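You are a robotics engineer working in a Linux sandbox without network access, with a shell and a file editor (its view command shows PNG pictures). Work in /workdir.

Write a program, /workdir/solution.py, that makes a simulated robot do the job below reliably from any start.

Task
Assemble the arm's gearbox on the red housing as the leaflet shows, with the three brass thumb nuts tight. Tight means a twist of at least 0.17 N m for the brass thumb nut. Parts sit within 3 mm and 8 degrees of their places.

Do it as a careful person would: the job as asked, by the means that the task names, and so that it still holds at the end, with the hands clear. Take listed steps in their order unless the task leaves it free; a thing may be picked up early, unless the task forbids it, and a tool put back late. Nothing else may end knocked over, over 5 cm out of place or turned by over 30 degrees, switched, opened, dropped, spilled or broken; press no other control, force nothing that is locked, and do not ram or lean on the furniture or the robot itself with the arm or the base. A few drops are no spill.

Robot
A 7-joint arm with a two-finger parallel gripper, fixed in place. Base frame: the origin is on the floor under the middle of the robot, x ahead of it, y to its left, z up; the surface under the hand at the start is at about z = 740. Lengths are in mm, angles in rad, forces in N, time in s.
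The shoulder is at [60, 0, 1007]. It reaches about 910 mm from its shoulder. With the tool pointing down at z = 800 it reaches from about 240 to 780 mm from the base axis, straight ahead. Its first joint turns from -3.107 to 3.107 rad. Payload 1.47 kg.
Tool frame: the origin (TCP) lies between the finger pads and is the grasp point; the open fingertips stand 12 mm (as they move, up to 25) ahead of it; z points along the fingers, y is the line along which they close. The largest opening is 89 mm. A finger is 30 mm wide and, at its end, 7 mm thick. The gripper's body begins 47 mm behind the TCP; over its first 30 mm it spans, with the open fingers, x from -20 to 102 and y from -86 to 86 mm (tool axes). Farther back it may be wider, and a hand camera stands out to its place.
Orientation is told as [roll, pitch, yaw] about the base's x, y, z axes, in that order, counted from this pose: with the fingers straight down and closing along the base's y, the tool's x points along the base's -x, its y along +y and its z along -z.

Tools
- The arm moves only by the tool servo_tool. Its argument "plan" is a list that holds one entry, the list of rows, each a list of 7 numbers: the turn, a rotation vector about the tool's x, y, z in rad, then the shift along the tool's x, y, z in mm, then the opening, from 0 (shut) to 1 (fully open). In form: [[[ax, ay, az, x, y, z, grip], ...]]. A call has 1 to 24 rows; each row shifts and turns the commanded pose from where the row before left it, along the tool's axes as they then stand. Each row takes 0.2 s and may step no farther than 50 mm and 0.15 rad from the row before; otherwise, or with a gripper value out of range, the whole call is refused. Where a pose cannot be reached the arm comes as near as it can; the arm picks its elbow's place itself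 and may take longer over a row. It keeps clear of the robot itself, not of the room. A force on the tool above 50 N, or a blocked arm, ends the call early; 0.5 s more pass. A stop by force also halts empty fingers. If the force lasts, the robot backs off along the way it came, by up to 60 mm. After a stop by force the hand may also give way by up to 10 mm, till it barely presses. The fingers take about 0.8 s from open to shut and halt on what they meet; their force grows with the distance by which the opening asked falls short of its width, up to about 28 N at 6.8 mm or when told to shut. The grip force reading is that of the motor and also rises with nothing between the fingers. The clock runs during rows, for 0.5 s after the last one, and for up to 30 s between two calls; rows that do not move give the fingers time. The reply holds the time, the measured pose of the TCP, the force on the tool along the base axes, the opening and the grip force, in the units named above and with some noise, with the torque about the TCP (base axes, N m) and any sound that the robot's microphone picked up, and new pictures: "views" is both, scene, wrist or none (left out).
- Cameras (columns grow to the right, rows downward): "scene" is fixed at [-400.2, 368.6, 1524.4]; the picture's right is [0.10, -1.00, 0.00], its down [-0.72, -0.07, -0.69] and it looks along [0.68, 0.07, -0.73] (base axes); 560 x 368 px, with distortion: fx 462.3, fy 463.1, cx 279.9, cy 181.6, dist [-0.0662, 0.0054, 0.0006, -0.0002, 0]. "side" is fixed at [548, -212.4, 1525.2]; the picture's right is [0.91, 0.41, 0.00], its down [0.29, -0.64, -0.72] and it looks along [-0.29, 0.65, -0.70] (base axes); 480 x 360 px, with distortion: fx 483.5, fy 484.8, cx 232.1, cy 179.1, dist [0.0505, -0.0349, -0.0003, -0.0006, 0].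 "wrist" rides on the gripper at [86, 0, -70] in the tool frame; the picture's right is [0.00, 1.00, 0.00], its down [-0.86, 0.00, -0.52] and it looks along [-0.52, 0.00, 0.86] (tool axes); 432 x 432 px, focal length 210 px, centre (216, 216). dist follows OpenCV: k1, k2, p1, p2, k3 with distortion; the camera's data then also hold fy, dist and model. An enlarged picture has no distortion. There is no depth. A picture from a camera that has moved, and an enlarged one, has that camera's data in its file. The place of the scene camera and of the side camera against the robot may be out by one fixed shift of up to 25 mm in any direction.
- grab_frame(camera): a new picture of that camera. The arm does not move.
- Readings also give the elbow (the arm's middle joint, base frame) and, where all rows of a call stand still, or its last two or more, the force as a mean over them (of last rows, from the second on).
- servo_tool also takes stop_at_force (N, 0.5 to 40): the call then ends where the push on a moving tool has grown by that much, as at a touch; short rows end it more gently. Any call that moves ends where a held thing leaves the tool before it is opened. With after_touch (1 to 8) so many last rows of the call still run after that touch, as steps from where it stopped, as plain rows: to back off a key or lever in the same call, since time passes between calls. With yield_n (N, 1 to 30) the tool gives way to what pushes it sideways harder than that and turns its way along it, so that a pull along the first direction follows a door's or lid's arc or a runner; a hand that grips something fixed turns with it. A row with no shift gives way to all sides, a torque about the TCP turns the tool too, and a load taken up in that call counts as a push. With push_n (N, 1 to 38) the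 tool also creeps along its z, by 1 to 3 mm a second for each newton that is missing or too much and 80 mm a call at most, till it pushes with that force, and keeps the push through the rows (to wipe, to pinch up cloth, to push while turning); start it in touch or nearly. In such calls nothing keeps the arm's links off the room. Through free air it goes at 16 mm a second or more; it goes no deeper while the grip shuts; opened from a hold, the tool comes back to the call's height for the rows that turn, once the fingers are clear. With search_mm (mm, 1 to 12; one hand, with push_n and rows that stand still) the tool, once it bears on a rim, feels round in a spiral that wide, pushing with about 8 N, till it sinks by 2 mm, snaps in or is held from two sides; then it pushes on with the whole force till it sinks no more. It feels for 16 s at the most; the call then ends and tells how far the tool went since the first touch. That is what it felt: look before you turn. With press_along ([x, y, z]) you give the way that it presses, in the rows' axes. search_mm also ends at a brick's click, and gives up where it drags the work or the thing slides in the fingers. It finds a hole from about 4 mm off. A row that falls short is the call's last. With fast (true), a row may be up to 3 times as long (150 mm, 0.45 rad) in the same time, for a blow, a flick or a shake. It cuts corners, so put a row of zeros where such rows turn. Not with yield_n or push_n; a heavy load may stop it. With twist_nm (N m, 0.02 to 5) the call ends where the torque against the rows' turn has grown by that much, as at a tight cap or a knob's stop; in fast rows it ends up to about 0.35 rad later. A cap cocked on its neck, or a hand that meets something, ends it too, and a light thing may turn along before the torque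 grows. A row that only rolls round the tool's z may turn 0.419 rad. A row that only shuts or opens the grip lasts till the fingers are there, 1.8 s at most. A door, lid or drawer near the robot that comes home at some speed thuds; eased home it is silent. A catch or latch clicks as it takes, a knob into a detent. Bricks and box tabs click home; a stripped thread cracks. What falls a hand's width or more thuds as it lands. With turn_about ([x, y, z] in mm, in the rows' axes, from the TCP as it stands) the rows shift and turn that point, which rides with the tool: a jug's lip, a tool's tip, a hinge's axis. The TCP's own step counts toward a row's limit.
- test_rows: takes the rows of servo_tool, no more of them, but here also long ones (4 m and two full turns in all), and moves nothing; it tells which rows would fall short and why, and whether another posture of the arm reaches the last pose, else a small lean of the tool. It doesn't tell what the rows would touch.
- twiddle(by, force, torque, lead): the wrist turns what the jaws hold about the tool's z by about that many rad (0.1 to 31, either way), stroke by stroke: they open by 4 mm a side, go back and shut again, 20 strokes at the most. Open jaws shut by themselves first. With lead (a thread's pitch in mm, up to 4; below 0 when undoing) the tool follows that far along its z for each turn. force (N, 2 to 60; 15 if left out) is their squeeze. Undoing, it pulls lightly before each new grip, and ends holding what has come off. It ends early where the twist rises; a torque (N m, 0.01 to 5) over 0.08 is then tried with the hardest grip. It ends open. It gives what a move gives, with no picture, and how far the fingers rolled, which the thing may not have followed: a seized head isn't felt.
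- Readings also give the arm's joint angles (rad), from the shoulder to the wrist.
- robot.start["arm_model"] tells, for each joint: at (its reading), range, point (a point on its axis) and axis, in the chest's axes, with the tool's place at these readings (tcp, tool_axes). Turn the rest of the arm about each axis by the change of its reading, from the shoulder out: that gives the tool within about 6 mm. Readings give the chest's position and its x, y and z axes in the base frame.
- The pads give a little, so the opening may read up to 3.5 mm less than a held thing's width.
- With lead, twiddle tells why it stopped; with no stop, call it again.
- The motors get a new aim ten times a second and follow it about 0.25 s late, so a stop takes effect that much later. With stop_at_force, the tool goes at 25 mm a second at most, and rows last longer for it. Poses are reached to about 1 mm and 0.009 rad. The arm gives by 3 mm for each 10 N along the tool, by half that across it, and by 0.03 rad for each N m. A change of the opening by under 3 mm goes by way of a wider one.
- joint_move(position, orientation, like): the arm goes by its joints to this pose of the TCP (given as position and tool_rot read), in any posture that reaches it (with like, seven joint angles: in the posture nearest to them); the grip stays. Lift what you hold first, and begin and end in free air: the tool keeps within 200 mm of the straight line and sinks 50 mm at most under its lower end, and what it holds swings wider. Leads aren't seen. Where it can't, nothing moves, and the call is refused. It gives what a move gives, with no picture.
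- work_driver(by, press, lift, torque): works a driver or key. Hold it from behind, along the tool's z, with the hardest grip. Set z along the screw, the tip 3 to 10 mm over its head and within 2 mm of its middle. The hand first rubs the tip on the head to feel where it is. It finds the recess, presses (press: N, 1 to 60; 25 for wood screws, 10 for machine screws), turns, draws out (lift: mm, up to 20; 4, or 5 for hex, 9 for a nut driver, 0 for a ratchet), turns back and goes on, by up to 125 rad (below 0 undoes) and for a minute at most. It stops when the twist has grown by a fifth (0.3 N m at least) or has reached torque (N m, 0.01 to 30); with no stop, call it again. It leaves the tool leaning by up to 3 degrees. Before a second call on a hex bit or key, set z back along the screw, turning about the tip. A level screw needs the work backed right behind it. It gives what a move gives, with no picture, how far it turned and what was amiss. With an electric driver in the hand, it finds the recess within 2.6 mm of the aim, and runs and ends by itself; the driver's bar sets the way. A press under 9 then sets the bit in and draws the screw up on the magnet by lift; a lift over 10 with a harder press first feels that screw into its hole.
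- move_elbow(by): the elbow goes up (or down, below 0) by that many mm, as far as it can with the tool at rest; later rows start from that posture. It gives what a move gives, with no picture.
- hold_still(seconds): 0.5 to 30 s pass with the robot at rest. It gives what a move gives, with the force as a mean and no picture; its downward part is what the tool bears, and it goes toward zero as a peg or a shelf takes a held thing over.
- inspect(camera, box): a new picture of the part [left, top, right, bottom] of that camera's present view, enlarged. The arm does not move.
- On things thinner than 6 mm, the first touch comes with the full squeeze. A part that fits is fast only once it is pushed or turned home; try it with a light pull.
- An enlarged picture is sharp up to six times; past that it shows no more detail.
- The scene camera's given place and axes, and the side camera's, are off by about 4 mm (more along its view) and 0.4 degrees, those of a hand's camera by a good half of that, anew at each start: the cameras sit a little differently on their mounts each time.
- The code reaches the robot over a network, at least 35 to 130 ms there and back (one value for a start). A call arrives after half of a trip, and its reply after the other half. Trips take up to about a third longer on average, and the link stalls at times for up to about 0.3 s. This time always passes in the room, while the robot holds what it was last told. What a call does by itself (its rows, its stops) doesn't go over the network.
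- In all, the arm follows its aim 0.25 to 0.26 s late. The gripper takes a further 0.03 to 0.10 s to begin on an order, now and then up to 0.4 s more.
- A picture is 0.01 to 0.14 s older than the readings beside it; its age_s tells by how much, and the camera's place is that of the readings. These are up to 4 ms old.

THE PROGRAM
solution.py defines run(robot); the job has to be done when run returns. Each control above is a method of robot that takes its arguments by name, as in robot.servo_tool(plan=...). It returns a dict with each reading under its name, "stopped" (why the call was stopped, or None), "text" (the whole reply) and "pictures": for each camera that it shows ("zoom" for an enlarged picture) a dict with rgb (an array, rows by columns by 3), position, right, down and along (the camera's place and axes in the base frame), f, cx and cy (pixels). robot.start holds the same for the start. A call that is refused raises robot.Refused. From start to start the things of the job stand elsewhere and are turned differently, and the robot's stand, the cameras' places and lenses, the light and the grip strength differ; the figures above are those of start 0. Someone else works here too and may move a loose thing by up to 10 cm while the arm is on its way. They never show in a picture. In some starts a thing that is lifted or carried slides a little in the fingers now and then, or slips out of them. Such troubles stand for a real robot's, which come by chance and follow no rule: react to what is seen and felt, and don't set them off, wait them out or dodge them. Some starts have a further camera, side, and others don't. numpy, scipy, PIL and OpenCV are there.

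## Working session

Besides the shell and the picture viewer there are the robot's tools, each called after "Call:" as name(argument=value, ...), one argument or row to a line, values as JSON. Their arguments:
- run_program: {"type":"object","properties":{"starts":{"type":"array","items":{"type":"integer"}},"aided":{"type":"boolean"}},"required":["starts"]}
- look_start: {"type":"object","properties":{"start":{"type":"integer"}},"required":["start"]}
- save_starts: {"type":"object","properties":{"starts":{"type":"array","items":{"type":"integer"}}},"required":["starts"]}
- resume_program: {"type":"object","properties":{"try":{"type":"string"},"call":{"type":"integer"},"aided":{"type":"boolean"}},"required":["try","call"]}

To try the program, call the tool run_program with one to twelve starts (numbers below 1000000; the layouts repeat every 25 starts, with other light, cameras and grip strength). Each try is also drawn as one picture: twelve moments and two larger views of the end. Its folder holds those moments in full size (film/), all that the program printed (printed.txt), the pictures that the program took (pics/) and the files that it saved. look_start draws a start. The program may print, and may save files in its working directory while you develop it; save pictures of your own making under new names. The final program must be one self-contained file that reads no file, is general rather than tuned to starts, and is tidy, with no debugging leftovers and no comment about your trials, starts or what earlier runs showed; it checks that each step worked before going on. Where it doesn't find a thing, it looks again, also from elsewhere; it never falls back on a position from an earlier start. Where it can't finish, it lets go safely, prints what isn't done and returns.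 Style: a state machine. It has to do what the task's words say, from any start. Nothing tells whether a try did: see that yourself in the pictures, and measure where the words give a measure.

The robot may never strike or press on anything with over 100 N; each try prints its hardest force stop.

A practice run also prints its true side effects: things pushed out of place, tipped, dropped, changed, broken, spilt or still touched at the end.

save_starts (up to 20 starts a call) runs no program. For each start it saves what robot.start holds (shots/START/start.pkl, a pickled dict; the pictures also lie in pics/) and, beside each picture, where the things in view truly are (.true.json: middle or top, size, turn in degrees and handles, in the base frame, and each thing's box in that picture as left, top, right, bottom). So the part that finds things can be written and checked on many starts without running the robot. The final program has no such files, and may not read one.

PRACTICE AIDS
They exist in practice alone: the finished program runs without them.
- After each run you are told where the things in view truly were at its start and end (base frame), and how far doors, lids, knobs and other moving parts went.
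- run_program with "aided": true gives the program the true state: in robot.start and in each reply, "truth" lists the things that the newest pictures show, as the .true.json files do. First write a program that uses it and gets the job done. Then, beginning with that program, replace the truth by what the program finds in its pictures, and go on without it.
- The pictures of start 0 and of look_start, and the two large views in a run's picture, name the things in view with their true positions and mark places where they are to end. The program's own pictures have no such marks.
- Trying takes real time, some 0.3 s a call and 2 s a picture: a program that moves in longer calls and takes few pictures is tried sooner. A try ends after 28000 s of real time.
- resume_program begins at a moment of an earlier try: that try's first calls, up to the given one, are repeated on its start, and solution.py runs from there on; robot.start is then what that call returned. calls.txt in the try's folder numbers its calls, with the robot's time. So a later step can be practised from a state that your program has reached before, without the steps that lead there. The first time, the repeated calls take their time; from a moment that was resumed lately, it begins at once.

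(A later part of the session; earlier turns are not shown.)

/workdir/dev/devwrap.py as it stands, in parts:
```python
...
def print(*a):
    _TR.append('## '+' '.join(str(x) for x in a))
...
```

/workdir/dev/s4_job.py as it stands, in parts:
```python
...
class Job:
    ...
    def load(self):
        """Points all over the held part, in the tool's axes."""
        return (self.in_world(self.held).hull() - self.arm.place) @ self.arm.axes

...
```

```bash
cd /workdir/dev; cat s2_vision.py
```

```text
# ---------------------------------------------------------------- pictures

class View:
    """A picture with its lens and the camera's place."""

    def __init__(self, picture, place=None, axes=None):
        self.image = picture["rgb"].astype(np.float32)
        self.focal = np.array([picture["f"], picture.get("fy", picture["f"])])
        self.centre = np.array([picture["cx"], picture["cy"]]) - 0.5
        self.distortion = picture.get("dist", [0.0, 0.0])[:2]
        self.tool_place, self.tool_axes = place, axes
        self.eye = np.array(picture["position"], float)
        self.axes = np.array([picture["right"], picture["down"], picture["along"]], float).T

    def mounted(self, mount):
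        """Places a hand camera's view from the tool's pose and the mount's six errors."""
        self.eye, self.axes = camera_pose(self.tool_place, self.tool_axes, mount)
        return self

    def pixels(self, points):
        local = (points - self.eye) @ self.axes
        flat = local[..., :2] / np.maximum(local[..., 2:], 1e-3)
        square = np.minimum((flat ** 2).sum(-1, keepdims=True), 2.0)
        k1, k2 = self.distortion
        return self.centre + self.focal * flat * (1 + k1 * square + k2 * square ** 2)

    def on_level(self, pixels, z):
        """Where the rays through these pixels meet the level z."""
        rays = at_height((pixels - self.centre) / self.focal, 1.0) @ self.axes.T
        return (self.eye + rays * ((z - self.eye[2]) / rays[..., 2])[..., None])[..., :2]

    def colours(self, points):
        """The colours seen at points in space; nan outside the picture."""
        where = np.clip(self.pixels(points), -9, 9999).astype(np.float32)
        grid = where.reshape(-1, where.shape[-2], 2)
        found = cv2.remap(self.image, grid, None, cv2.INTER_LINEAR, borderValue=(np.nan,) * 3)
        return found.reshape(points.shape)

    def plan(self, middle, half, z, step):
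        """The level z seen from straight above: the grid's places and their colours."""
        line = np.arange(-round(half / step), round(half / step) + 1) * step
        grid = np.stack(np.meshgrid(middle[0] + line, middle[1] + line), axis=-1)
        return grid, self.colours(at_height(grid, z))

    def edges(self, points, normals, reach, feature=None):
        """Along each normal, the place where the feature falls (or the colour changes) most
        steeply, and how steeply."""
        line, step = np.linspace(-reach, reach, 41, retstep=True)
        profile = self.colours(points[:, None] + line[:, None] * normals[:, None])
        values = feature(profile) if feature else np.sqrt(profile + 10) / 5
        slope = gaussian_filter1d(values, max(1.0, 0.12 / step), axis=1, order=1) / step
        fall = np.nan_to_num(-slope if feature else length(slope))
        best = np.clip(fall.argmax(axis=1), 1, 39)
        before, peak, after = (fall[np.arange(len(best)), best + k] for k in (-1, 0, 1))
        fine = np.clip(0.5 * (before - after) / np.minimum(before - 2 * peak + after, -1e-9), -1, 1)
        return line[best] + step * fine, np.where(np.isfinite(profile).all(axis=(1, 2)), peak, 0.0)


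def camera_pose(tool_place, axes, mount):
    return (tool_place + axes @ (CAMERA_PLACE + mount[:3]),
            axes @ CAMERA_AXES @ Rotation.from_rotvec(mount[3:]).as_matrix())


def redness(colour):
    r, g, b = np.moveaxis(colour, -1, 0)
    return np.clip((r - 1.4 * g - 0.6 * np.abs(g - b)) / (r + 25), 0, 1)


def greenness(colour):
    r, g, b = np.moveaxis(colour, -1, 0)
    return np.minimum(g - r, 2.5 * (g - b)) / (g + 15)


def greyness(colour):
    return colour.min(axis=-1) / (colour.max(axis=-1) + 10)


def steel_on_red(colour):
    return np.clip((colour[..., 1] / (colour[..., 0] + 8) - 0.4) / 0.3, 0, 1)


def ring(radius, z, count=60, middle=(0.0, 0.0)):
    """Points of a level circle and their outward normals."""
    way = unit(np.arange(count) * TURN / count)
    return at_height(middle + radius * way, z), at_height(way, 0.0)


def contrast(view, points, normals, width):
    """How much the colour changes across each edge, from 0 to 1."""
    sides = [np.log(view.colours(points + sign * width * normals) + 25) for sign in (1, -1)]
    change = np.nan_to_num(length(sides[0] - sides[1]))
    return change / (change + 0.3)


def band_mean(values, inner, outer, step):
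    """The mean of a plan's values over an annulus round every place."""
    line = np.arange(-np.ceil(outer / step), np.ceil(outer / step) + 1) * step
    distance = np.hypot(*np.meshgrid(line, line))
    kernel = ((distance >= inner) & (distance <= outer)).astype(np.float32)
    return cv2.filter2D(np.nan_to_num(values).astype(np.float32), -1, kernel / kernel.sum(),
                        borderType=cv2.BORDER_CONSTANT)


# ---------------------------------------------------------------- the housing

@dataclass
class Housing:
    middle: np.ndarray
    top: float
    angle: float = 0.0

    @property
    def table(self):
        return self.top - PLATE_HEIGHT

    @property
    def pins(self):
        return self.middle + PIN_CIRCLE * unit(self.angle + PIN_ANGLES)

    @property
    def studs(self):
        return self.middle + STUD_CIRCLE * unit(self.angle + STUD_ANGLES)

    def hides(self, eye, point):
        """Whether the plate, or what stands on it, lies between the eye and a point below it."""
        shares = (self.top + np.array([[0.0], [15.0], [30.0]]) - point[2]) / (eye[2] - point[2])
        return length((point + shares * (eye - point))[:, :2] - self.middle).min() < PLATE_RADIUS - 3


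def spot_plate(view, around, half):
    """The likeliest place of the red plate in a view, and how well it fits (up to 1)."""
    grid, colour = view.plan(around, half, TABLE_GUESS + PLATE_HEIGHT, 3.0)
    red = (np.nan_to_num(redness(colour)) > 0.25).astype(np.float32)
    score = band_mean(red, 0, PLATE_RADIUS, 3.0) - band_mean(red, PLATE_RADIUS + 3, PLATE_RADIUS + 25, 3.0)
    best = np.unravel_index(score.argmax(), score.shape)
    return grid[best], float(score[best])


def rim_pixels(view, housing, reach):
    """Pixels on the plate's upper edge, where that edge is its outline."""
    points, normals = ring(PLATE_RADIUS, housing.top, 90, housing.middle)
    shift, strength = view.edges(points, normals, reach, lambda c: c[..., 0] - c[..., 1])
    good = (((points - view.eye) * normals).sum(axis=1) > 5) & (strength > 0.3 * np.percentile(strength, 70))
    return view.pixels(points + shift[:, None] * normals)[good & (strength > 5)]


def pin_pixel(view, place, z):
    """The pixel in the middle of a pin's bright end, or None where it is not seen alone."""
    for _ in range(3):
        grid, colour = view.plan(place, 4.6, z, 0.2)
        weight = steel_on_red(colour) * (length(grid - place) < 4.6)
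        area = weight.sum() * 0.04
        if not area > 5:
            return None
        place = (grid * weight[..., None]).sum(axis=(0, 1)) / weight.sum()
    return view.pixels(at_height(place, z)) if 18 < area < 38 else None


def housing_angle(views, housing):
    """The housing's turn, from the seven pins and then from the three studs."""
    def seen(angles, radius, z, feature):
        points = at_height(housing.middle + radius * unit(angles), housing.top + z)
        return sum(np.nan_to_num(feature(view.colours(points))).sum(axis=1) for view in views)

    trials = np.radians(np.arange(0, 360 / 7, 0.25))
    score = sum(seen(trials[:, None] + PIN_ANGLES, PIN_CIRCLE + d, PIN_TOP - 1, steel_on_red) for d in (-2, 0, 2))
    trials = trials[gaussian_filter1d(score, 6, mode="wrap").argmax()] + PIN_ANGLES
    score = sum(seen(trials[:, None] + STUD_ANGLES, STUD_CIRCLE, z, greyness) for z in range(26, 41, 2))
    return trials[score.argmax()]


def calibrate(views, housing):
    """Fits the housing's pose and the camera's mount to several views of the bare housing."""
    def model(x):
        return Housing(x[:2], x[2], x[3]), x[4:]

    def misfit(x):
        housing, mount = model(x)
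        errors = [mount[:3] / 30, mount[3:] / 0.1, [(housing.table - TABLE_GUESS) / 10]]
        for view, rim, pins in observed:
            view.mounted(mount)
            errors.append(0.5 * (length(view.on_level(rim, housing.top) - housing.middle) - PLATE_RADIUS + 0.2))
            errors += [view.on_level(pixel, housing.top + PIN_TOP - 1) - housing.pins[k] for k, pixel in pins]
        return np.concatenate(errors)

    x = np.r_[housing.middle, housing.top, np.zeros(7)]
    for stage, reach in enumerate((10, 4, 2, 1.5)):
        housing, mount = model(x)
        views = [view.mounted(mount) for view in views]
        if stage == 2:
            x[3] = housing.angle = housing_angle(views, housing)
        observed = []
        for view in views:
            pins = [(k, pin_pixel(view, pin, housing.top + PIN_TOP - 1))
                    for k, pin in enumerate(housing.pins) if stage >= 2]
            observed.append((view, rim_pixels(view, housing, reach), [p for p in pins if p[1] is not None]))
        fit = least_squares(misfit, x, loss="soft_l1", f_scale=0.2, x_scale=[1, 1, 1, 0.01, 1, 1, 1, 0.01, 0.01, 0.01])
        x = fit.x
    pins_seen = sum(len(pins) for _, _, pins in observed)
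    if pins_seen < 3 * len(views) or np.median(np.abs(fit.fun)) > 0.25:
        raise Setback("the pictures do not fit the housing")
    return model(x)


def shaft_flat(view, housing):
    """The direction in which the flat of the drive shaft faces, and the misfit of its outline."""
    points, normals = ring(3.6, housing.top + SHAFT_TOP - 0.7, 120, housing.middle)
    shift, _ = view.edges(points, normals, 1.8, steel_on_red)
    outline = points[:, :2] + shift[:, None] * normals[:, :2] - housing.middle

    def misfit(x):
        local = outline - x[:2]
        return np.maximum(length(local) - 4.0, local @ unit(x[2]) - 3.0) - x[3]

    fits = [least_squares(misfit, [0, 0, angle, 0], loss="soft_l1", f_scale=0.05)
            for angle in np.arange(8) * TURN / 8]
    best = min(fits, key=lambda fit: fit.cost)
    return best.x[2], float(np.abs(best.fun).mean())


def mat_direction(view, housing):
    """The direction from the robot across the green mat."""
    grid, colour = view.plan(housing.middle, 330, housing.table, 3.0)
    green = (np.nan_to_num(greenness(colour)) > 0.12).astype(np.uint8)
    offsets = (grid - housing.middle)[cv2.morphologyEx(green, cv2.MORPH_OPEN, np.ones((3, 3), np.uint8)) > 0]
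    if len(offsets) < 3000:
        return azimuth(housing.middle)
    trials = azimuth(housing.middle) + np.radians(np.arange(-44, 45))
    return trials[np.ptp(np.percentile(offsets @ unit(trials).T, [1.5, 98.5], axis=0), axis=0).argmin()]


class Leaflet(namedtuple("Leaflet", "foot facing half_width")):
    """The middle of its lower edge, and the direction from its front to its back."""

    def gap(self, points):
        back, side, rise = np.moveaxis((points - self.foot) @ about_z(self.facing), -1, 0)
        return np.maximum.reduce([LEAFLET_SLOPE * rise - back, np.abs(side) - self.half_width, rise - LEAFLET_HEIGHT])

    def hides(self, eye, point):
        return self.gap(np.linspace(eye, point, 30)).min() < 0


def find_leaflet(view, housing, outward):
    """Fits the leaflet's lower edge and sides to a view. Where it does not fit, the leaflet is
    taken to fill the whole space behind the mat."""
    across, up = np.linspace(-0.95, 0.95, 12) * LEAFLET_HALF_WIDTH, np.linspace(5, 90, 6)
    slant = np.array([LEAFLET_SLOPE, 0, 1])
    points = np.array([[0, y, 0] for y in across]
                      + [[0, y, 0] + z * slant for y in (-LEAFLET_HALF_WIDTH, LEAFLET_HALF_WIDTH) for z in up])
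    normals = np.array([[1, 0, 0]] * 12 + [[0, 1, 0]] * 12)
    places = np.stack(np.meshgrid(np.arange(130, 290, 3.0), np.arange(-130, 131, 4.0), 0), axis=-1).reshape(-1, 3)
    feet = at_height(housing.middle, housing.table) + places @ about_z(outward).T
    facings = outward + np.radians(np.arange(-14, 14.1, 1.0))
    scores = np.array([contrast(view, feet[:, None] + points @ about_z(facing).T, normals @ about_z(facing).T, 4.0)
                       .mean(axis=1) for facing in facings])
    facing, foot = np.unravel_index(scores.argmax(), scores.shape)
    print("leaflet", places[foot], np.degrees(facings[facing] - outward), scores.max())
    if scores.max() < 0.3:
        return Leaflet(at_height(housing.middle + 150 * unit(outward), housing.table), outward, 280.0)
    return Leaflet(feet[foot], facings[facing], LEAFLET_HALF_WIDTH)
```

```bash
cd /workdir/dev; cat s2b_parts.py s2c_fallen.py
```

```text
# ---------------------------------------------------------------- the parts

def hoop(radius, z, middle=(0.0, 0.0)):
    return ring(radius, z, int(np.clip(4 * radius, 24, 90)), middle)


def outline(xy, z):
    """Points and normals of a closed level curve."""
    along = np.roll(xy, -1, axis=0) - np.roll(xy, 1, axis=0)
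    return at_height(xy, z), at_height(along[:, ::-1] * [1, -1] / length(along)[:, None], 0.0)


def d_hole():
    points, normals = ring(4.7, 11.8, 48, (-ECCENTRICITY, 0.0))
    flat = points[:, 0] > 0.7
    points[flat, 0], normals[flat] = 0.7, (1, 0, 0)
    return points, normals


def disc_lobes():
    angles = np.arange(120) * TURN / 120
    return outline((38 + 3 * np.cos(6 * angles) - 0.25 * np.cos(12 * angles))[:, None] * unit(angles), 8.0)


def brassiness(colour):
    r, g, b = np.moveaxis(colour, -1, 0)
    yellow = np.clip(4 * (g - b) / (r + 20), 0, 1) * (r > g)
    return np.maximum(yellow, np.clip((np.minimum(r, g) - 170) / 30, 0, 1))


def blueness(colour):
    r, g, b = np.moveaxis(colour, -1, 0)
    return np.clip(0.5 + 6 * (b - np.maximum(r, g)) / (b + 15), 0, 1)


def paleness(colour):
    return np.clip((greyness(colour) - 0.55) / 0.12, 0, 1) * np.clip(colour.min(axis=-1) / 40 - 1.5, 0, 1)


def dullness(colour):
    r, g, b = np.moveaxis(colour, -1, 0)
    return np.clip(2.5 - 10 * np.ptp(colour, axis=-1) / (g + 25), 0, 1) * (g - r < 0.15 * g + 2)


@dataclass(frozen=True, eq=False)
class Kind:
    """A kind of part. Heights count from its underside, angles from its marked direction."""
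    name: str
    radius: float
    height: float
    waist: float          # the diameter that the fingers hold
    tips: float           # the height of the fingertips on it
    body: tuple           # (inner radius, outer radius, bottom, top) of the rings that it is made of
    circles: tuple        # (radius, height) of its clearest centred edges
    face: tuple           # (inner radius, outer radius, height) of an even face ...
    tint: object          # ... and the test for that face's colour
    marks: tuple = ()     # edges that tell its turn
    period: float = 0.0   # the turn after which it looks the same; 0 for a round part
    feet: float = 0.0     # how far out it stands on lobes or pins
    fine: tuple = ()      # circles that serve better from close by

    @property
    def rims(self):
        """(radius, height) of the corners of its outline."""
        return [(outer, z) for _, outer, *ends in self.body for z in ends] + [(self.feet, 0.0)]

    @property
    def reversible(self):
        return len(self.body) == 1

    def holds(self, points, margin):
        """Whether points, in the part's axes, lie within a margin of its body or bore."""
        out, z = length(points[..., :2]), points[..., 2]
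        return np.any([(out < outer + margin) & (z > bottom - margin) & (z < top + margin)
                       for _, outer, bottom, top in self.body], axis=0)

    def depth(self, axes):
        """How far it reaches below its centre, for each of these directions of its axis."""
        return np.max([radius * length(axes[..., :2]) - (z - self.height / 2) * axes[..., 2]
                       for radius, z in self.rims], axis=0)


SIXTHS = unit(np.arange(6) * TURN / 6)
CAM = Kind("cam", 10, 12, 20, 3, ((0, 10, 0, 12),), ((9.5, 11.8),), (6, 9, 12), brassiness, (d_hole(),), TURN)
BEARING = Kind("bearing", 15, 12, 30, 3, ((10.5, 15, 0, 12),), ((10.5, 12), (15, 12)), (12.2, 13.2, 12), blueness,
               fine=((11.6, 12), (13.8, 12)))
DISC = Kind("disc", 41, 18, 40, 9.5, ((15.5, 38, 0, 8), (15.5, 19.7, 8, 18)), ((15.5, 18),), (16, 22, 18), blueness,
            (disc_lobes(), *(hoop(6.2, 8, 27 * way) for way in SIXTHS)), TURN / 6, 41)
ROLLER = Kind("roller", 8, 20, 16, 10, ((3.2, 8, 0, 20),), ((8, 19), (3.2, 19)), (4.5, 7, 20), paleness,
              fine=((7.55, 19.8), (3.7, 19.8)))
FLANGE = Kind("flange", 33, 48, 28, 30, ((0, 33, 16, 21), (5.3, 14, 21, 48)), ((32.5, 21), (5.3, 48)), (17, 31, 21),
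              paleness, tuple(hoop(0.9, 21, 27 * way) for way in SIXTHS), TURN / 6, 30)
COVER = Kind("cover", 70, 17, 44, 6.5, ((39.7, 54, 0, 5), (15, 21.7, 0, 17)), ((54, 5), (39.7, 5), (21.5, 17), (15, 17)),
             (41, 52, 5), dullness, tuple(hoop(3.6, 5, STUD_CIRCLE * way) for way in SIXTHS[::2]), TURN / 3)
NUT = Kind("nut", 12, 14, 24, 4.5, ((3.6, 7, 0, 4.5), (3.6, 11.8, 4.5, 14)), ((11.35, 14), (3.9, 14)), (4.5, 10.5, 14),
           brassiness)
KINDS = (CAM, BEARING, DISC, ROLLER, FLANGE, COVER, NUT)


@dataclass(eq=False)
class Part:
    """A part, with the middle of its underside at `place`."""
    kind: Kind
    place: np.ndarray
    turn: float = 0.0
    quality: float = 0.0
    axis: tuple = (0.0, 0.0, 1.0)

    @property
    def axes(self):
        hinge = at_height(unit(bearing_of(np.array(self.axis)) + TURN / 4), 0.0)
        return Rotation.from_rotvec(self.tilt * hinge).as_matrix() @ about_z(self.turn)

    @property
    def tilt(self):
        return np.arccos(np.clip(self.axis[2], -1, 1))

    @property
    def top(self):
        return self.place + self.kind.height * np.array(self.axis)

    @property
    def centre(self):
        return (self.place + self.top) / 2

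    def placed(self, contours):
        """The points and normals of these edges where the part is."""
        points, normals = (np.concatenate(side) for side in zip(*contours))
        axes = self.axes
        return self.place + points @ axes.T, normals @ axes.T

    def hull(self):
        """Points all over the part's outside."""
        rings = [ring(radius, z, 8 + int(radius)) for rim, z in self.kind.rims
                 for radius in np.linspace(rim, 0, 2 + int(rim / 7))]
        if self.kind is COVER:
            rings += [ring(9, 0.0, 8, STUD_CIRCLE * way) for way in SIXTHS[::2]]
        return self.placed(rings)[0]


def edge_field(colour):
    """The direction of a plan's edges as a doubled angle, of size 1 where the edge is clear."""
    shade = np.log(colour + 25)
    field = (np.nan_to_num(np.gradient(shade, axis=1) + 1j * np.gradient(shade, axis=0)) ** 2).sum(axis=-1)
    return field / (np.abs(field) + 0.012)


def roundness(field, radius, step):
    """For every place of a plan, how well its edges follow a circle round it (up to 1)."""
    line = np.arange(-np.ceil(radius / step) - 2, np.ceil(radius / step) + 3) * step
    offset = line + 1j * line[:, None]
    weight = np.exp(-0.5 * ((np.abs(offset) - radius) / (0.5 * step)) ** 2)
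    kernel = weight / weight.sum() * np.exp(2j * np.angle(offset))
    return sum(cv2.filter2D(side(field).astype(np.float32), -1, side(kernel).astype(np.float32),
                            borderType=cv2.BORDER_CONSTANT) for side in (np.real, np.imag))


def spot_parts(view, kind, middle, half, level, step):
    """The likeliest places of a kind of part that stands on this level, the best first."""
    inner, outer, face = kind.face
    plans = {z: view.plan(middle, half + kind.radius, level + z, step) for z in {face, *(z for _, z in kind.circles)}}
    fields = {z: edge_field(plans[z][1]) for z in {z for _, z in kind.circles}}
    score = np.mean([roundness(fields[z], radius, step) for radius, z in kind.circles], axis=0)
    grid, colour = plans[face]
    score *= band_mean(kind.tint(colour), inner, outer, step) * (np.abs(grid - middle).max(axis=-1) < half)
    peaks = (score > 0.2) & (score == cv2.dilate(score, np.ones((int(12 / step),) * 2, np.uint8)))
    return [Part(kind, at_height(grid[peaks][k], level), 0.0, float(score[peaks][k]))
            for k in np.argsort(-score[peaks])[:8]]


def find_turn(view, part, trials):
    """The one of these turns at which the part's marks show best."""
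    edges = [Part(part.kind, part.place, turn).placed(part.kind.marks) for turn in trials]
    points, normals = (np.stack(side) for side in zip(*edges))
    return trials[contrast(view, points, normals, 0.8).mean(axis=1).argmax()]


def fit_edges(view, part, contours, reach, shown=None):
    """Shifts and turns the part till these edges lie on the picture's. Each edge may look a
    little wider or narrower than it is. The quality is the share of points that agree."""
    points, normals = part.placed(contours)
    group = np.repeat(np.eye(len(contours)), [len(c[0]) for c in contours], axis=0)
    shift, strength = view.edges(points, normals, reach)
    arm = points - part.place
    rates = np.c_[normals[:, :2], arm[:, 0] * normals[:, 1] - arm[:, 1] * normals[:, 0], group]
    wanted = np.ones(len(points), bool) if shown is None else shown(points)
    trust = wanted * strength / (strength + 0.2)
    pixel = length(part.place - view.eye) / view.focal[0]
    scatter = 0.2 + 0.25 * pixel
    prior = np.diag(np.r_[0.01, 0.01, 1.0, np.full(len(contours), 0.3)])
    weight = trust
    for spread in scatter * np.array([4, 3, 2, 1.5, 1, 1, 1]):
        x = np.linalg.solve(rates.T @ (rates * weight[:, None]) + prior, rates.T @ (weight * shift))
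        weight = trust / (1 + ((shift - rates @ x) / spread) ** 2) ** 2
    agree = (np.abs(shift - rates @ x) < 1.5 * scatter) & (np.abs(group @ x[3:]) < 0.8) & (strength > 0.08)
    return Part(part.kind, part.place + at_height(x[:2], 0.0), part.turn + x[2],
                float(agree[wanted].sum() / max(wanted.sum(), 1)))


def measure_part(view, part, shown=None, leeway=None):
    """The part's exact place and turn, from a guess that is good to about 2 mm.
    With `leeway`, its turn is known to that much."""
    kind = part.kind
    contours = [hoop(radius, z) for radius, z in kind.fine or kind.circles]
    part = fit_edges(view, part, contours, 1.1 if kind is BEARING else 2.0, shown)
    if kind.marks:
        span = kind.period / 2 if leeway is None else leeway
        part.turn = find_turn(view, part, part.turn + np.arange(-span, span, kind.period / 120))
        contours += kind.marks
    for reach in (1.1, 1.0):
        part = fit_edges(view, part, contours, reach, shown)
    return part


def find_part(view, kind, around, half, shown=None):
    """The best fitting part of this kind near a place, on that place's level; or None."""
    spots = spot_parts(view, kind, around[:2], half, around[2], 0.5)[:3]
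    parts = [(spot.quality, measure_part(view, spot, shown)) for spot in spots]
    parts = [(score * part.quality, part) for score, part in parts if part.quality > 0.55]
    return max(parts, key=lambda pair: pair[0])[1] if parts else None


def loose_parts(view, middle, half, housing):
    """All parts that stand on the table in a view."""
    parts = []
    for kind in KINDS:
        for spot in spot_parts(view, kind, middle, half, housing.table, 0.9):
            if spot.quality > 0.33 and not housing.hides(view.eye, spot.top):
                part = measure_part(view, spot)
                part.quality *= spot.quality
                parts.append(part)
    return [part for part in parts if part.quality > (0.3 if part.kind in (BEARING, COVER) else 0.45)]


def sift(parts):
    """Keeps one sighting of each place: a large part before a small one, else the clearest."""
    kept = []
    for part in sorted(parts, key=lambda part: (part.kind.radius < 30, -part.quality)):
        if all(length(part.place - other.place) > 0.75 * part.kind.radius + 0.9 * other.kind.radius
               or other.kind is COVER and cover_gap(other, part.place) > 5 for other in kept):
            kept.append(part)
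    return kept


def cover_gap(cover, point):
    """How far a point lies outside the cover's ring and lugs."""
    lugs = cover.place[:2] + STUD_CIRCLE * unit(cover.turn + np.arange(3) * TURN / 3)
    return min(length(point[:2] - cover.place[:2]) - 54, length(point[:2] - lugs).min() - 9)


# ---------------------------------------------------------------- parts that have fallen

def whiteness(colour):
    return paleness(colour) * np.clip(2 - 12 * greenness(colour), 0, 1) * np.clip(colour.max(axis=-1) / 220, 0, 1)


def stray_places(view, kind, middle, half, housing, known):
    """Places on the table or the housing where a view shows this kind's colour, other than on
    the known parts; the clearest first."""
    view = copy(view)
    view.image = view.image.copy()
    for part in known:
        if part.kind.tint is kind.tint:
            shape = cv2.convexHull(np.clip(view.pixels(part.hull()), -9999, 9999).round().astype(np.int32))
            cv2.fillConvexPoly(view.image, shape, (0, 0, 0))
    size, found = min(kind.radius, 54), []
    for level in np.array([housing.table, housing.top + 15]) + kind.height / 2:
        grid, colour = view.plan(middle, half, level, 1.0)
        tint = whiteness(colour) if kind.tint is paleness or kind is BEARING else kind.tint(colour)
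        score = band_mean(tint, 0, size, 1.0) - band_mean(tint, size + 6, size + 11, 1.0)
        peaks = (score > 0.15) & (score == cv2.dilate(score, np.ones((int(2 * size),) * 2, np.uint8)))
        for place, merit in zip(at_height(grid[peaks], level), score[peaks]):
            if level > housing.top:
                possible = length(place[:2] - housing.middle) < PLATE_RADIUS + 5
            else:
                possible = not housing.hides(view.eye, place)
            if possible:
                found.append((merit, place))
    return sorted(found, key=lambda pair: -pair[0])


def body_edges(kind):
    """A part's edges, in axes through its centre with the camera on their x side: the points,
    their stretches of edge, and which of them show at each 5 degrees between axis and camera."""
    points, stretches = [], []
    for inner, outer, bottom, top in kind.body:
        lobed = kind is DISC and bottom == 0
        for radius, z in product([inner] * (inner > 0) + [outer] * (not lobed), (bottom, top)):
            circle, normals = ring(radius, z, 10 + int(radius))
            points.append(circle)
            stretches.append(np.cross(UP, normals) * TURN * radius / len(circle))
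        for side in (-outer, outer) * (not lobed):
            points.append([(0, side, bottom + share * (top - bottom)) for share in (0.125, 0.375, 0.625, 0.875)])
            stretches.append([UP * (top - bottom) / 4] * 4)
    points, angles = np.concatenate(points), np.radians(np.arange(0, 181, 5))
    rays = np.stack([np.sin(angles), 0 * angles, np.cos(angles)], axis=-1)
    ways = points[:, None] + np.geomspace(0.5, 60, 30)[:, None] * rays[:, None, None]
    return points - kind.height / 2 * UP, np.concatenate(stretches), ~kind.holds(ways, -0.1).any(axis=-1)


def edge_view(view, kind, scale, blur):
    """A copy of the view whose channels hold the edges' doubled direction and the kind's tint,
    blurred by so many mm; `scale` is in pixels to the mm."""
    shade = cv2.GaussianBlur(np.log(view.image + 25), (0, 0), max(0.7, 0.2 * scale)) * scale
    field = ((np.gradient(shade, axis=1) + 1j * np.gradient(shade, axis=0)) ** 2).sum(axis=-1)
    field /= np.abs(field) + 0.03
    channels = np.dstack([field.real, field.imag, kind.tint(view.image)]).astype(np.float32)
    view = copy(view)
    view.image = cv2.GaussianBlur(channels, (0, 0), blur * scale)
    view.image[..., :2] /= 0.6 * length(view.image[..., :2])[..., None] + 0.45 / (1 + 0.7 * blur)
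    return view


def body_merit(views, kind, edges, centres, axes):
    """How well the edge views agree with a part at each of these centres and axes."""
    points, stretches, shown = edges
    inside = np.concatenate([ring((inner + outer) / 2, (bottom + top - kind.height) / 2, 8)[0]
                             for inner, outer, bottom, top in kind.body])
    merit, girth = 0.0, TURN * length(points[:, :2]).max()
    for view in views:
        rays = view.eye - centres
        across = normalised(np.cross(axes, rays))
        frames = np.stack([np.cross(across, axes), across, axes], axis=1)
        places = centres[:, None] + points @ frames
        runs = (view.pixels(places + stretches @ frames) - view.pixels(places)) @ [1, 1j]
        runs *= length(rays)[:, None] / view.focal[0]
        field = np.nan_to_num(view.colours(places))[..., :2] @ [1, 1j]
        agreement = -(field * np.conj(runs) ** 2).real / (np.abs(runs) + 1e-6) - 0.25 * np.abs(runs)
        angles = np.degrees(np.arccos(np.clip((normalised(rays) * axes).sum(axis=1), -1, 1)))
        merit += (agreement * shown[np.round(angles / 5).astype(int)]).sum(axis=1) / girth
        merit += 0.4 * np.nan_to_num(view.colours(centres[:, None] + inside @ frames))[..., 2].mean(axis=1)
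    return merit / len(views)


def shortlist(merits, axes, count):
    """The best guesses, with a handicap for each better one that points the same way."""
    order = np.argsort(-merits)[:2000]
    rivals = np.tril(axes[order] @ axes[order].T > 0.93, -1).sum(axis=1)
    return order[np.argsort(0.3 * np.log1p(rivals) - merits[order])[:count]]


def fit_body(views, kind, around, housing, others):
    """The pose of a part near a place, however it lies there: many guesses climb toward the
    edges of the views, which are blurred less and less."""
    def merit(centres, axes):
        lowest = centres[:, 2] - kind.depth(axes)
        crowding = sum(length(centres - other.centre) < 0.6 * (kind.waist + other.kind.waist) / 2
                       for other in others if other.kind.tint is kind.tint)
        overhang = np.maximum(0, length(centres[:, :2] - housing.middle) + kind.radius - PLATE_RADIUS)
        sunk = np.maximum(0, (housing.top - 1 - overhang if on_housing else housing.table) - 1 - lowest)
        afloat = np.maximum(0, lowest - housing.table - 1) * (not on_housing)
        return body_merit(blurred, kind, edges, centres, axes) - 0.3 * sunk - 0.04 * afloat - crowding

    random, edges = np.random.default_rng(0), body_edges(kind)
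    on_housing = around[2] > housing.top
    axes = normalised(random.normal(size=(9000, 3)))
    axes[::3] = normalised(axes[::3] * [0.15, 0.15, 1])
    centres = around + random.normal(size=axes.shape) * (4 + 0.2 * kind.radius)
    centres[:, 2] = kind.depth(axes) + (
        housing.top + random.uniform(-0.5 * kind.radius, 42, len(axes)) if on_housing else housing.table)
    for blur, count in ((2.0, 300), (1.4, 160), (0.9, 70), (0.6, 20), (0.3, 8)):
        blurred = [edge_view(view, kind, view.focal[0] / length(view.eye - around), blur) for view in views]
        kept = shortlist(merit(centres, axes), axes, count)
        centres, axes = centres[kept], axes[kept]
        for _ in range(4):
            noise = random.normal(size=(2, count, 10, 3)) * random.uniform(0.2, 1, (count, 10, 1)) * blur
            noise[:, :, 0] = 0
            centres, axes = centres[:, None] + noise[0], normalised(axes[:, None] + noise[1] / kind.radius)
            axes[:, -1] *= -1
            merits = merit(centres.reshape(-1, 3), axes.reshape(-1, 3)).reshape(count, 10)
            best = np.arange(count), merits.argmax(axis=1)
            centres, axes, merits = centres[best], axes[best], merits[best]
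    centre, axis = centres[merits.argmax()], axes[merits.argmax()]
    if kind.reversible and axis[2] < 0:
        axis = -axis
    return Part(kind, centre - kind.height / 2 * axis, 0.0, float(merits.max()), tuple(axis))
```

```bash
cd /workdir/dev; cat dbase.py d5x.py d3x.py devwrap.py data.py fe.py build.py
```

```text
_out=[]
def _drive(robot,hook=None,after=None):
    rec=_Rec(robot); job=Job(rec); _JOB.append(job); ex={}
    orig=job.advance
    def advance(state):
        rec.tag=state.__name__+' '+(job.part.kind.name if job.part else '')
        _TR.append('==== '+rec.tag); n=len(_TR)
        if hook: state=hook(job,rec,state) or state
        nxt=orig(state)
        if nxt==job.recover: _out.append('|'+state.__name__+' '+_TR[-1][3:32])
        if state==job.examine and nxt not in(job.examine,job.search,job.recover): _out.append(f"{job.part.kind.name}:t{job.part.tilt:.1f},z{job.part.centre[2]-job.housing.table:.0f},d{length(job.part.centre[:2]-job.housing.middle):.0f}")
        return nxt
    job.advance=advance
    try:
        job.run()
        if job.todo: _print([l for l in _TR if 'Not done' in l][0][:90])
        elif after: after(job,rec)
    except Exception as e:
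        print(rec.tag,_tb.format_exc()[-900:]); _print('FAIL',rec.tag,_tb.format_exc()[-300:])
    finally:
        h=job.housing; ex.update(middle=h.middle,top=h.top,angle=h.angle,mount=job.mount,outward=job.outward,flat=job.flat,leaflet=tuple(job.leaflet),
            loose=[(p.kind.name,p.place,p.turn) for p in job.loose],fitted=[(p.kind.name,p.place,p.turn) for p in job.fitted])
        _finish(ex); _print(' '.join(_out)[-1100:].replace('it slipped out of the fin','SLIP').replace('it is not where it','moved'))
_P=0.55
def _hook(job,rec,state):
    arm=job.arm
    if not hasattr(job,'_rng'):
        job._rng=np.random.default_rng(int(rec.start['pictures']['scene']['rgb'].sum())%100000); job._drop=False; orig=arm._send
        job.todo=[STEPS[i] for i in (0,1,2,3,6,10,11,12,13)]
        for st in STEPS[-3:]: st.seat=34.0
        def send(rows,**o):
            if job._drop and len(rows)>4:
                job._drop=False; k=job._rng.integers(len(rows)//3,len(rows)); rows=[list(r) for r in rows[:k+2]]
                for r in rows[k:]: r[6]=(arm.width+14)/89
                arm.holding=0; orig(rows,**o); arm.set_opening(0); raise Setback('drop')
            return orig(rows,**o)
        arm._send=send
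    job._drop=state==job.carry and job._rng.random()<_P
    if state==job.tighten: job.twisted=True; return job.release
def run(robot): _drive(robot,_hook)
_P=0.35
def _hook(job,rec,state):
    arm=job.arm
    if not hasattr(job,'_rng'):
        job._rng=np.random.default_rng(int(rec.start['pictures']['scene']['rgb'].sum())%100000); job._drop=False; orig=arm._send
        for st in STEPS[-3:]: st.seat=34.0
        def send(rows,**o):
            if job._drop and len(rows)>4:
                job._drop=False; k=job._rng.integers(1,len(rows)); rows=[list(r) for r in rows[:k+2]]
                for r in rows[k:]: r[6]=(arm.width+14)/89
                arm.holding=0; orig(rows,**o); arm.set_opening(0); raise Setback('drop')
            return orig(rows,**o)
        arm._send=send
    job._drop=state==job.carry and job._rng.random()<_P
    if state==job.tighten: job.twisted=True; return job.release
def run(robot): _drive(robot,_hook)


# ================= development only
import pickle as _pk, traceback as _tb, time as _tm
_LOG=[]
class _Rec:
    def __init__(s,robot): s._r=robot; s.start=robot.start; s.Refused=robot.Refused; s.last=robot.start; s.n=0; s.tag=''
    def __getattr__(s,name):
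        f=getattr(s._r,name)
        def g(**k):
            s.n+=1
            r=f(**k)
            if 'position' in r: s.last=r
            if 'truth' in r: s.truth=r['truth']
            e=dict(n=s.n,name=name,tag=s.tag,args=k,reply={a:b for a,b in r.items()},state={a:b for a,b in s.last.items() if a not in('pictures','truth','arm_model')})
            if r.get('pictures'):
                e['reply']['pictures']={c:{**p,'rgb':cv2.imencode('.png',p['rgb'])[1]} for c,p in r['pictures'].items()}
                if _JOB: e['mount']=_JOB[0].mount.copy()
            _LOG.append(e)
            if 'position' in r:
                o={a:b for a,b in k.items() if a!='plan'}
                extra=[l for l in r['text'].split('\n') if not l.startswith(('time_s','position','tool_rot','wrist_force','torque:','grip_width','finger_force','joint angles','elbow','chest','joints allow'))]
                _TR.append(f"{s.n} {r['time_s']} {name[:5]} {len(k['plan'][0]) if 'plan' in k else ''} {o or ''} p{r['position']} r{r['tool_rot']} F{r['wrist_force']} T{r['torque']} w{r['grip_width']}/{r['finger_force']} j3={r['joint angles'][2]} j7={r['joint angles'][6]} {' | '.join(extra)}")
            else: _TR.append(f"{s.n} {name} {k} {s.tag}")
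            return r
        return g
_TR=[]; _JOB=[]
_print=print
def print(*a):
    _TR.append('## '+' '.join(str(x) for x in a))
np.set_printoptions(precision=2,suppress=True,linewidth=200)
def _finish(extra=None):
    open('trace.txt','w').write('\n'.join(_TR)+'\n'); _pk.dump(dict(log=_LOG,extra=extra),open('log.pkl','wb'))
import pickle,glob,sys,numpy as np,cv2
sys.path.insert(0,'/workdir')
from mont import mont
from sol import *
from lib0 import Rof
np.set_printoptions(precision=2,suppress=True,linewidth=200)
KN=('cam','bearing','disc','roller','flange','cover','nut')
def mkview(e):
    p=dict(list(e['reply']['pictures'].values())[0]); p['rgb']=cv2.imdecode(p['rgb'],1)
    v=View(p,np.array(e['state']['position']),Rof(e['state']['tool_rot'])).mounted(e['mount']); v.e=e; return v
def loadrun(d):
    D=pickle.load(open(d+'/log.pkl','rb')); x=D['extra'] or {}; T={}
    for e in D['log']:
        for t in e['reply'].get('truth',[]):
            if t['name'].split()[-1] in KN: T[(t['name'].split()[-1],tuple(t['centre']))]=t
    h=Housing(x['middle'],x['top'],x['angle']) if 'middle' in x else None
    return D['log'],x,h,T
def views(log,pred): return [mkview(e) for e in log if e['reply'].get('pictures') and pred(e['tag'])]
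def bgr(v): return np.nan_to_num(v.image if hasattr(v,'image') else v).astype('u1')[...,::-1].copy()
RUNS=sorted(glob.glob('/workdir/runs/00[67]_*'))
# fe.py RUN KIND [max] : refit the examine groups of a run against the truth
from data import *
import time
from multiprocessing import Pool
def groups(run,kind):
    log,x,h,T=loadrun('/workdir/runs/'+run); tr=open('/workdir/runs/'+run+'/trace.txt').read().split('\n'); out=[]; ns=[]
    for l in tr:
        if l.startswith('===='): ns=[]; tag=l[5:]
        elif ' inspect ' in l: ns.append(int(l.split()[0]))
        elif l.startswith('## examine') and tag=='examine '+kind:
            lead=np.array(l.split('[')[1].split(']')[0].split(),float); E=[log[n-1] for n in ns]
            t=[t for e in E for t in e['reply'].get('truth',[]) if kind in t['name'] and length(np.array(t['centre'])-lead)<30][:1]
            out.append((run,kind,lead,E,h,t))
    return out
def one(g):
    run,kind,lead,E,h,t=g; t0=time.time(); p=fit_body([mkview(e) for e in E],{q.name:q for q in KINDS}[kind],lead,h,[])
    return f"{run[-2:]} {kind} truth {[(q['centre'],q['tilt']) for q in t]} fit {p.centre.round()} {np.degrees(p.tilt):.0f} q{p.quality:.2f} {time.time()-t0:.0f}s"
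if __name__=='__main__':
    G=[g for d in sorted(glob.glob('/workdir/runs/%s*'%sys.argv[1])) for k in sys.argv[2].split(',') for g in groups(d.split('/')[-1],k)[:int(sys.argv[3]) if len(sys.argv)>3 else 9]]
    print('\n'.join(Pool(2).map(one,G)))
import sys
parts=['s1_core.py','s2_vision.py','s2b_parts.py','s2c_fallen.py','s3_plan.py','s4_job.py']
import os
src=''.join(open('/workdir/dev/'+p).read() for p in parts if os.path.exists('/workdir/dev/'+p))
open('/workdir/dev/sol.py','w').write(src)
if len(sys.argv)>1: src+=open('/workdir/dev/devwrap.py').read()+open('/workdir/dev/'+sys.argv[1]).read()
open('/workdir/solution.py','w').write(src)
compile(src,'s','exec')
```

```bash
cd /workdir/runs; grep -n "157 mm" 017_start79/trace.txt | head -2; L=$(grep -n "157 mm" 017_start79/trace.txt | head -1 | cut -d: -f1); sed -n "$((L-22)),$((L+8))p" 017_start79/trace.txt | cut -c1-330
```

```text
128:## cam: the hand ended 157 mm from its aim
134:## cam: the hand ended 157 mm from its aim
==== examine cam
76 139.9 servo 6  p[149.7, 347.2, 911.5] r[0.006, 0.0, -1.817] F[-0.3, -0.5, -0.2] T[0.06, 0.02, 0.02] w88.6/0.2 j3=0.422 j7=-0.134 
77 inspect {'camera': 'wrist', 'box': [169, 41, 257, 129]} examine cam
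78 142.1 servo 7  p[182.7, 481.4, 911.5] r[-0.004, 0.002, -1.817] F[0.2, -1.2, 0.1] T[-0.01, -0.02, -0.01] w88.6/0.1 j3=0.482 j7=0.061 
79 inspect {'camera': 'wrist', 'box': [180, 174, 252, 246]} examine cam
80 144.4 servo 8  p[139.0, 307.6, 881.1] r[0.0, 0.452, -1.821] F[-0.5, 0.1, 0.5] T[-0.01, 0.01, -0.01] w88.6/0.0 j3=0.307 j7=-0.298 
81 inspect {'camera': 'wrist', 'box': [178, 86, 250, 158]} examine cam
82 147.8 servo 13  p[125.8, 461.2, 911.9] r[0.004, -0.004, -0.625] F[0.1, -1.4, -0.1] T[-0.02, 0.03, 0.0] w88.6/0.0 j3=0.202 j7=-1.073 
83 inspect {'camera': 'wrist', 'box': [178, 174, 250, 246]} examine cam
## examine [170.04 429.36 745.49] [170.92 430.44 749.99] [-0.21 -0.98  0.02] 1.38
==== grip cam
## grasp Grasp(pose=Pose(place=array([167.97, 418.97, 769.53]), heading=np.float64(1.3191602675629117), lean=0.95), width=20, opening=33, rest_lean=np.float64(-0.6), slanting=np.False_)
84 155.5 servo 1  p[126.0, 461.0, 912.1] r[0.003, -0.003, -0.627] F[0.2, -0.9, 0.4] T[0.02, 0.02, 0.01] w32.6/0.0 j3=0.202 j7=-1.073 mean force: [0.07, -0.27, 0.03]
85 159.3 servo 15  p[167.3, 417.9, 883.5] r[-0.007, 0.949, -1.829] F[0.3, -0.7, 0.3] T[0.0, -0.03, 0.0] w32.6/0.1 j3=0.44 j7=-2.944 
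86 161.1 servo 5  p[167.5, 419.4, 807.9] r[-0.007, 0.948, -1.829] F[-0.4, -0.3, 0.2] T[0.0, 0.01, 0.0] w32.6/0.1 j3=1.84 j7=-2.791 
87 164.1 servo 12 {'stop_at_force': 8} p[166.9, 419.3, 770.2] r[-0.007, 0.95, -1.829] F[-0.6, -0.4, 0.3] T[-0.03, 0.02, 0.0] w32.6/0.1 j3=2.04 j7=-2.546 
88 165.1 servo 1  p[166.9, 419.3, 770.2] r[-0.007, 0.95, -1.829] F[0.1, -0.4, -0.5] T[0.04, 0.0, 0.02] w20.0/27.6 j3=2.04 j7=-2.546 mean force: [-0.04, 0.14, 0.27]
89 166.7 servo 5  p[166.9, 418.5, 795.8] r[-0.007, 0.95, -1.829] F[-0.3, 0.1, 0.8] T[-0.02, 0.0, 0.0] w20.0/27.8 j3=1.868 j7=-2.578 
==== set_down cam
## rest Pose(place=array([304.03, 337.71, 770.37]), heading=np.float64(0.37210171565013217), lean=np.float64(-0.6))
90 169.4 servo 24  p[170.2, 417.0, 816.6] r[-0.002, 0.948, -1.883] F[0.4, 0.1, -0.2] T[0.04, 0.0, -0.01] w20.0/27.7 j3=1.693 j7=-2.587 out of reach, approached as far as the arm can: row 8 (row 8: the arm would meet the robot's body; short by 8.0 mm and 0.105 rad)
91 170.2 servo 1  p[170.3, 417.0, 816.6] r[-0.002, 0.948, -1.885] F[0.0, -0.3, -0.3] T[-0.01, -0.03, 0.04] w20.0/27.7 j3=1.695 j7=-2.587 mean force: [-0.29, -0.1, -0.27]
## cam: the hand ended 157 mm from its aim
==== recover cam
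92 171.8 hold_  {'seconds': 1.0} p[170.3, 417.0, 816.6] r[-0.002, 0.948, -1.885] F[0.2, -0.4, -0.3] T[0.01, -0.02, 0.03] w20.0/28.1 j3=1.695 j7=-2.587 mean force: [0.05, 0.12, -0.07]
==== set_down cam
## rest Pose(place=array([304.03, 337.71, 770.37]), heading=np.float64(0.37210171565013217), lean=np.float64(-0.6))
93 173.1 servo 19  p[170.3, 416.9, 816.6] r[-0.002, 0.948, -1.885] F[0.6, -0.6, -0.7] T[0.02, -0.01, 0.01] w20.0/27.4 j3=1.695 j7=-2.587 out of reach, approached as far as the arm can: row 1 (row 1: the arm would meet the robot's body; short by 4.0 mm and 0.052 rad)
## cam: the hand ended 157 mm from its aim
==== recover cam
94 174.7 hold_  {'seconds': 1.0} p[170.3, 417.0, 816.6] r[-0.002, 0.948, -1.885] F[-0.2, -0.2, -1.0] T[0.02, 0.05, 0.01] w20.0/27.8 j3=1.695 j7=-2.587 mean force: [0.2, 0.2, -0.09]
```

```bash
cd /workdir/runs; grep -n "from its aim" 017_start78/trace.txt | head -3; L=$(grep -n "from its aim" 017_start78/trace.txt | head -1 | cut -d: -f1); sed -n "$((L-12)),$((L+2))p" 017_start78/trace.txt | cut -c1-380; grep -h "from its aim\|would meet" 01[2-7]*/trace.txt | cut -c1-60 | sort | uniq -c | sort -rn | head
```

```text
420:## flange: the hand ended 91 mm from its aim
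453:## flange: the hand ended 114 mm from its aim
501:## flange: the hand ended 110 mm from its aim
264 601.5 servo 7  p[366.5, 608.6, 880.8] r[0.0, 0.454, -2.508] F[1.1, 0.4, 0.1] T[0.0, 0.03, -0.02] w88.6/0.0 j3=0.108 j7=0.883 
265 inspect {'camera': 'wrist', 'box': [152, 51, 283, 182]} examine flange
266 603.5 servo 7  p[402.8, 573.8, 882.1] r[-0.004, 0.45, -2.108] F[-1.0, 0.3, 0.7] T[0.0, -0.01, 0.01] w88.6/0.0 j3=0.358 j7=0.243 
267 inspect {'camera': 'wrist', 'box': [153, 49, 284, 180]} examine flange
268 606.1 servo 10  p[501.2, 560.7, 881.5] r[0.0, 0.45, -1.314] F[0.0, -1.0, -0.1] T[0.01, 0.03, 0.02] w88.6/0.1 j3=0.763 j7=-0.909 
269 607.5 joint  {'position': [501.2, 560.7, 881.5], 'orientation': [0.0, 0.45, -1.314], 'like': [0.9043516741048045, 0.915, 0.0, 1.288, 0.0, 0.864, -0.9264745959951048]} p[501.1, 561.0, 881.5] r[-0.002, 0.448, -1.313] F[0.6, 0.4, -0.1] T[0.0, -0.02, 0.0] w88.6/0.2 j3=0.253 j7=-1.18 
270 inspect {'camera': 'wrist', 'box': [151, 49, 283, 181]} examine flange
## examine [468.3  682.86 763.24] [464.65 675.59 770.46] [-0.75 -0.59 -0.32] 0.99
==== grip flange
## grasp Grasp(pose=Pose(place=array([457.75, 669.93, 780.9 ]), heading=np.float64(3.8211007414002043), lean=-0.65), width=66, opening=79, rest_lean=np.float64(1.1), slanting=np.False_)
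271 627.1 servo 1  p[501.2, 560.7, 881.4] r[-0.002, 0.447, -1.313] F[-0.5, -0.2, -0.2] T[0.0, 0.0, 0.02] w79.5/0.0 j3=0.253 j7=-1.178 mean force: [0.02, -0.01, 0.2]
272 628.9 servo 21  p[489.5, 584.2, 881.0] r[0.005, 0.199, -0.864] F[0.6, 0.2, -1.1] T[0.04, 0.02, 0.01] w79.5/0.1 j3=0.199 j7=-1.379 out of reach, approached as far as the arm can: row 6 (row 6: the arm is stretched; short by 6.0 mm and 0.105 rad)
## flange: the hand ended 91 mm from its aim
==== recover flange
273 630.4 hold_  {'seconds': 1.0} p[489.6, 584.1, 881.6] r[0.005, 0.201, -0.866] F[0.4, 0.1, 0.7] T[0.01, -0.05, -0.02] w79.5/0.0 j3=0.199 j7=-1.379 mean force: [0.12, 0.08, 0.11]
     50 ## cam: the hand ended 157 mm from its aim
      2 ## flange: the hand ended 118 mm from its aim
      1 99 181.8 servo 19  p[170.3, 416.9, 816.6] r[-0.002, 0.948, -
      1 97 178.9 servo 19  p[170.3, 417.0, 816.6] r[-0.002, 0.948, -
      1 95 176.0 servo 19  p[170.3, 417.0, 816.6] r[-0.002, 0.948, -
      1 93 173.1 servo 19  p[170.3, 416.9, 816.6] r[-0.002, 0.948, -
      1 90 169.4 servo 24  p[170.2, 417.0, 816.6] r[-0.002, 0.948, -
      1 439 1153.7 servo 7  p[-119.6, 395.2, 910.8] r[0.004, 0.0, -1
      1 406 1073.7 servo 7  p[-122.1, 399.9, 911.5] r[0.0, 0.004, -1
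      1 190 312.5 servo 13 {'stop_at_force': 4} p[169.9, 416.9, 794.
```

```bash
cd /workdir; grep -l "test_rows" runs/*/calls.txt runs/*/printed.txt 2>/dev/null | head; grep -h -i "would fall short\|all rows" runs/*/printed.txt runs/*/trace.txt 2>/dev/null | head -5; cat dev/kin.py | head -40; sed -n 186,192p runs/017_start79/trace.txt | cut -c1-200; python3 -c "
import pickle,glob
s=pickle.load(open(sorted(glob.glob('shots/*/start.pkl'))[0],'rb')); print(s['arm_model'])" | cut -c1-1500
```

```text
import numpy as np,pickle
from scipy.spatial.transform import Rotation as Rot
s=pickle.load(open('/workdir/shots/0/start.pkl','rb')); M=s['arm_model']
def fk(q):
    R=np.eye(3);t=np.zeros(3)
    for a,p,ax,qq in zip(M['at'],M['point'],M['axis'],q):
        ax=np.array(ax);Q=Rot.from_rotvec(ax/np.linalg.norm(ax)*(qq-a)).as_matrix(); p=np.array(p)
        t=t+R@(p-Q@p); R=R@Q
    return R@M['tcp']+t+[0,0,1007],R@np.array(M['tool_axes']).T
if __name__=='__main__':
    from scipy.optimize import least_squares
    print(fk([0]*7))
    for z in (767,800,850,885,930,1000):
      out=[]
      for tilt in (0,.1,.2,.3,.45,.6):
        best=0
        for r in range(600,950,5):
            def f(x):
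                p,R=fk([0,x[0],0,x[1],0,x[2],0]); return [p[0]-60-r,p[2]-z,300*(R[0,2]-np.sin(tilt))]
            s_=least_squares(f,[.9,1.0,1.0]); 
            if s_.cost>.1: break
            best=r
        out.append(best)
      print(z,out)
## rest Pose(place=array([304.03, 337.71, 770.37]), heading=np.float64(0.37210171565013217), lean=np.float64(-0.6))
111 199.2 servo 19  p[170.3, 417.0, 816.6] r[-0.002, 0.948, -1.885] F[-0.7, 0.0, -0.2] T[0.05, 0.03, -0.01] w20.0/28.4 j3=1.695 j7=-2.587 out of reach, approached as far as the arm can: row 1 (row 1: 
## cam: the hand ended 157 mm from its aim
==== recover cam
112 200.8 hold_  {'seconds': 1.0} p[170.3, 417.0, 816.6] r[-0.002, 0.948, -1.885] F[0.5, -0.1, 0.3] T[-0.01, -0.01, -0.01] w20.0/28.4 j3=1.695 j7=-2.587 mean force: [0.21, -0.16, -0.28]
==== set_down cam
## rest Pose(place=array([304.03, 337.71, 770.37]), heading=np.float64(0.37210171565013217), lean=np.float64(-0.6))
{'at': [1.47498, -0.2906, 0.00506, 2.02493, 0.0014, 1.40726, -1.6619], 'range': [[-3.05433, 3.05433], [-2.02458, 2.05949], [-3.05433, 3.05433], [-0.05236, 3.15905], [-3.05433, 3.05433], [-1.65806, 3.10669], [-3.05433, 3.05433]], 'point': [[60.0, 0.0, 0.0], [60.0, 0.0, 0.0], [52.0, -83.6, 280.7], [56.5, -33.5, 295.8], [88.4, 315.6, 316.5], [88.4, 315.6, 316.5], [95.3, 391.3, 219.5]], 'axis': [[0.0, 0.0, 1.0], [-0.9954, 0.0957, 0.0], [-0.0274, -0.2853, 0.9581], [-0.9959, 0.0909, -0.0014], [0.0899, 0.9826, -0.1628], [-0.9958, 0.0911, -0.0001], [0.0001, 0.0001, -1.0]], 'slides': [False, False, False, False, False, False, False], 'tcp': [95.3, 391.3, 69.7], 'tool_axes': [[-1.0, 0.0001, -0.0001], [0.0001, 1.0, 0.0001], [0.0001, 0.0001, -1.0]]}
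```

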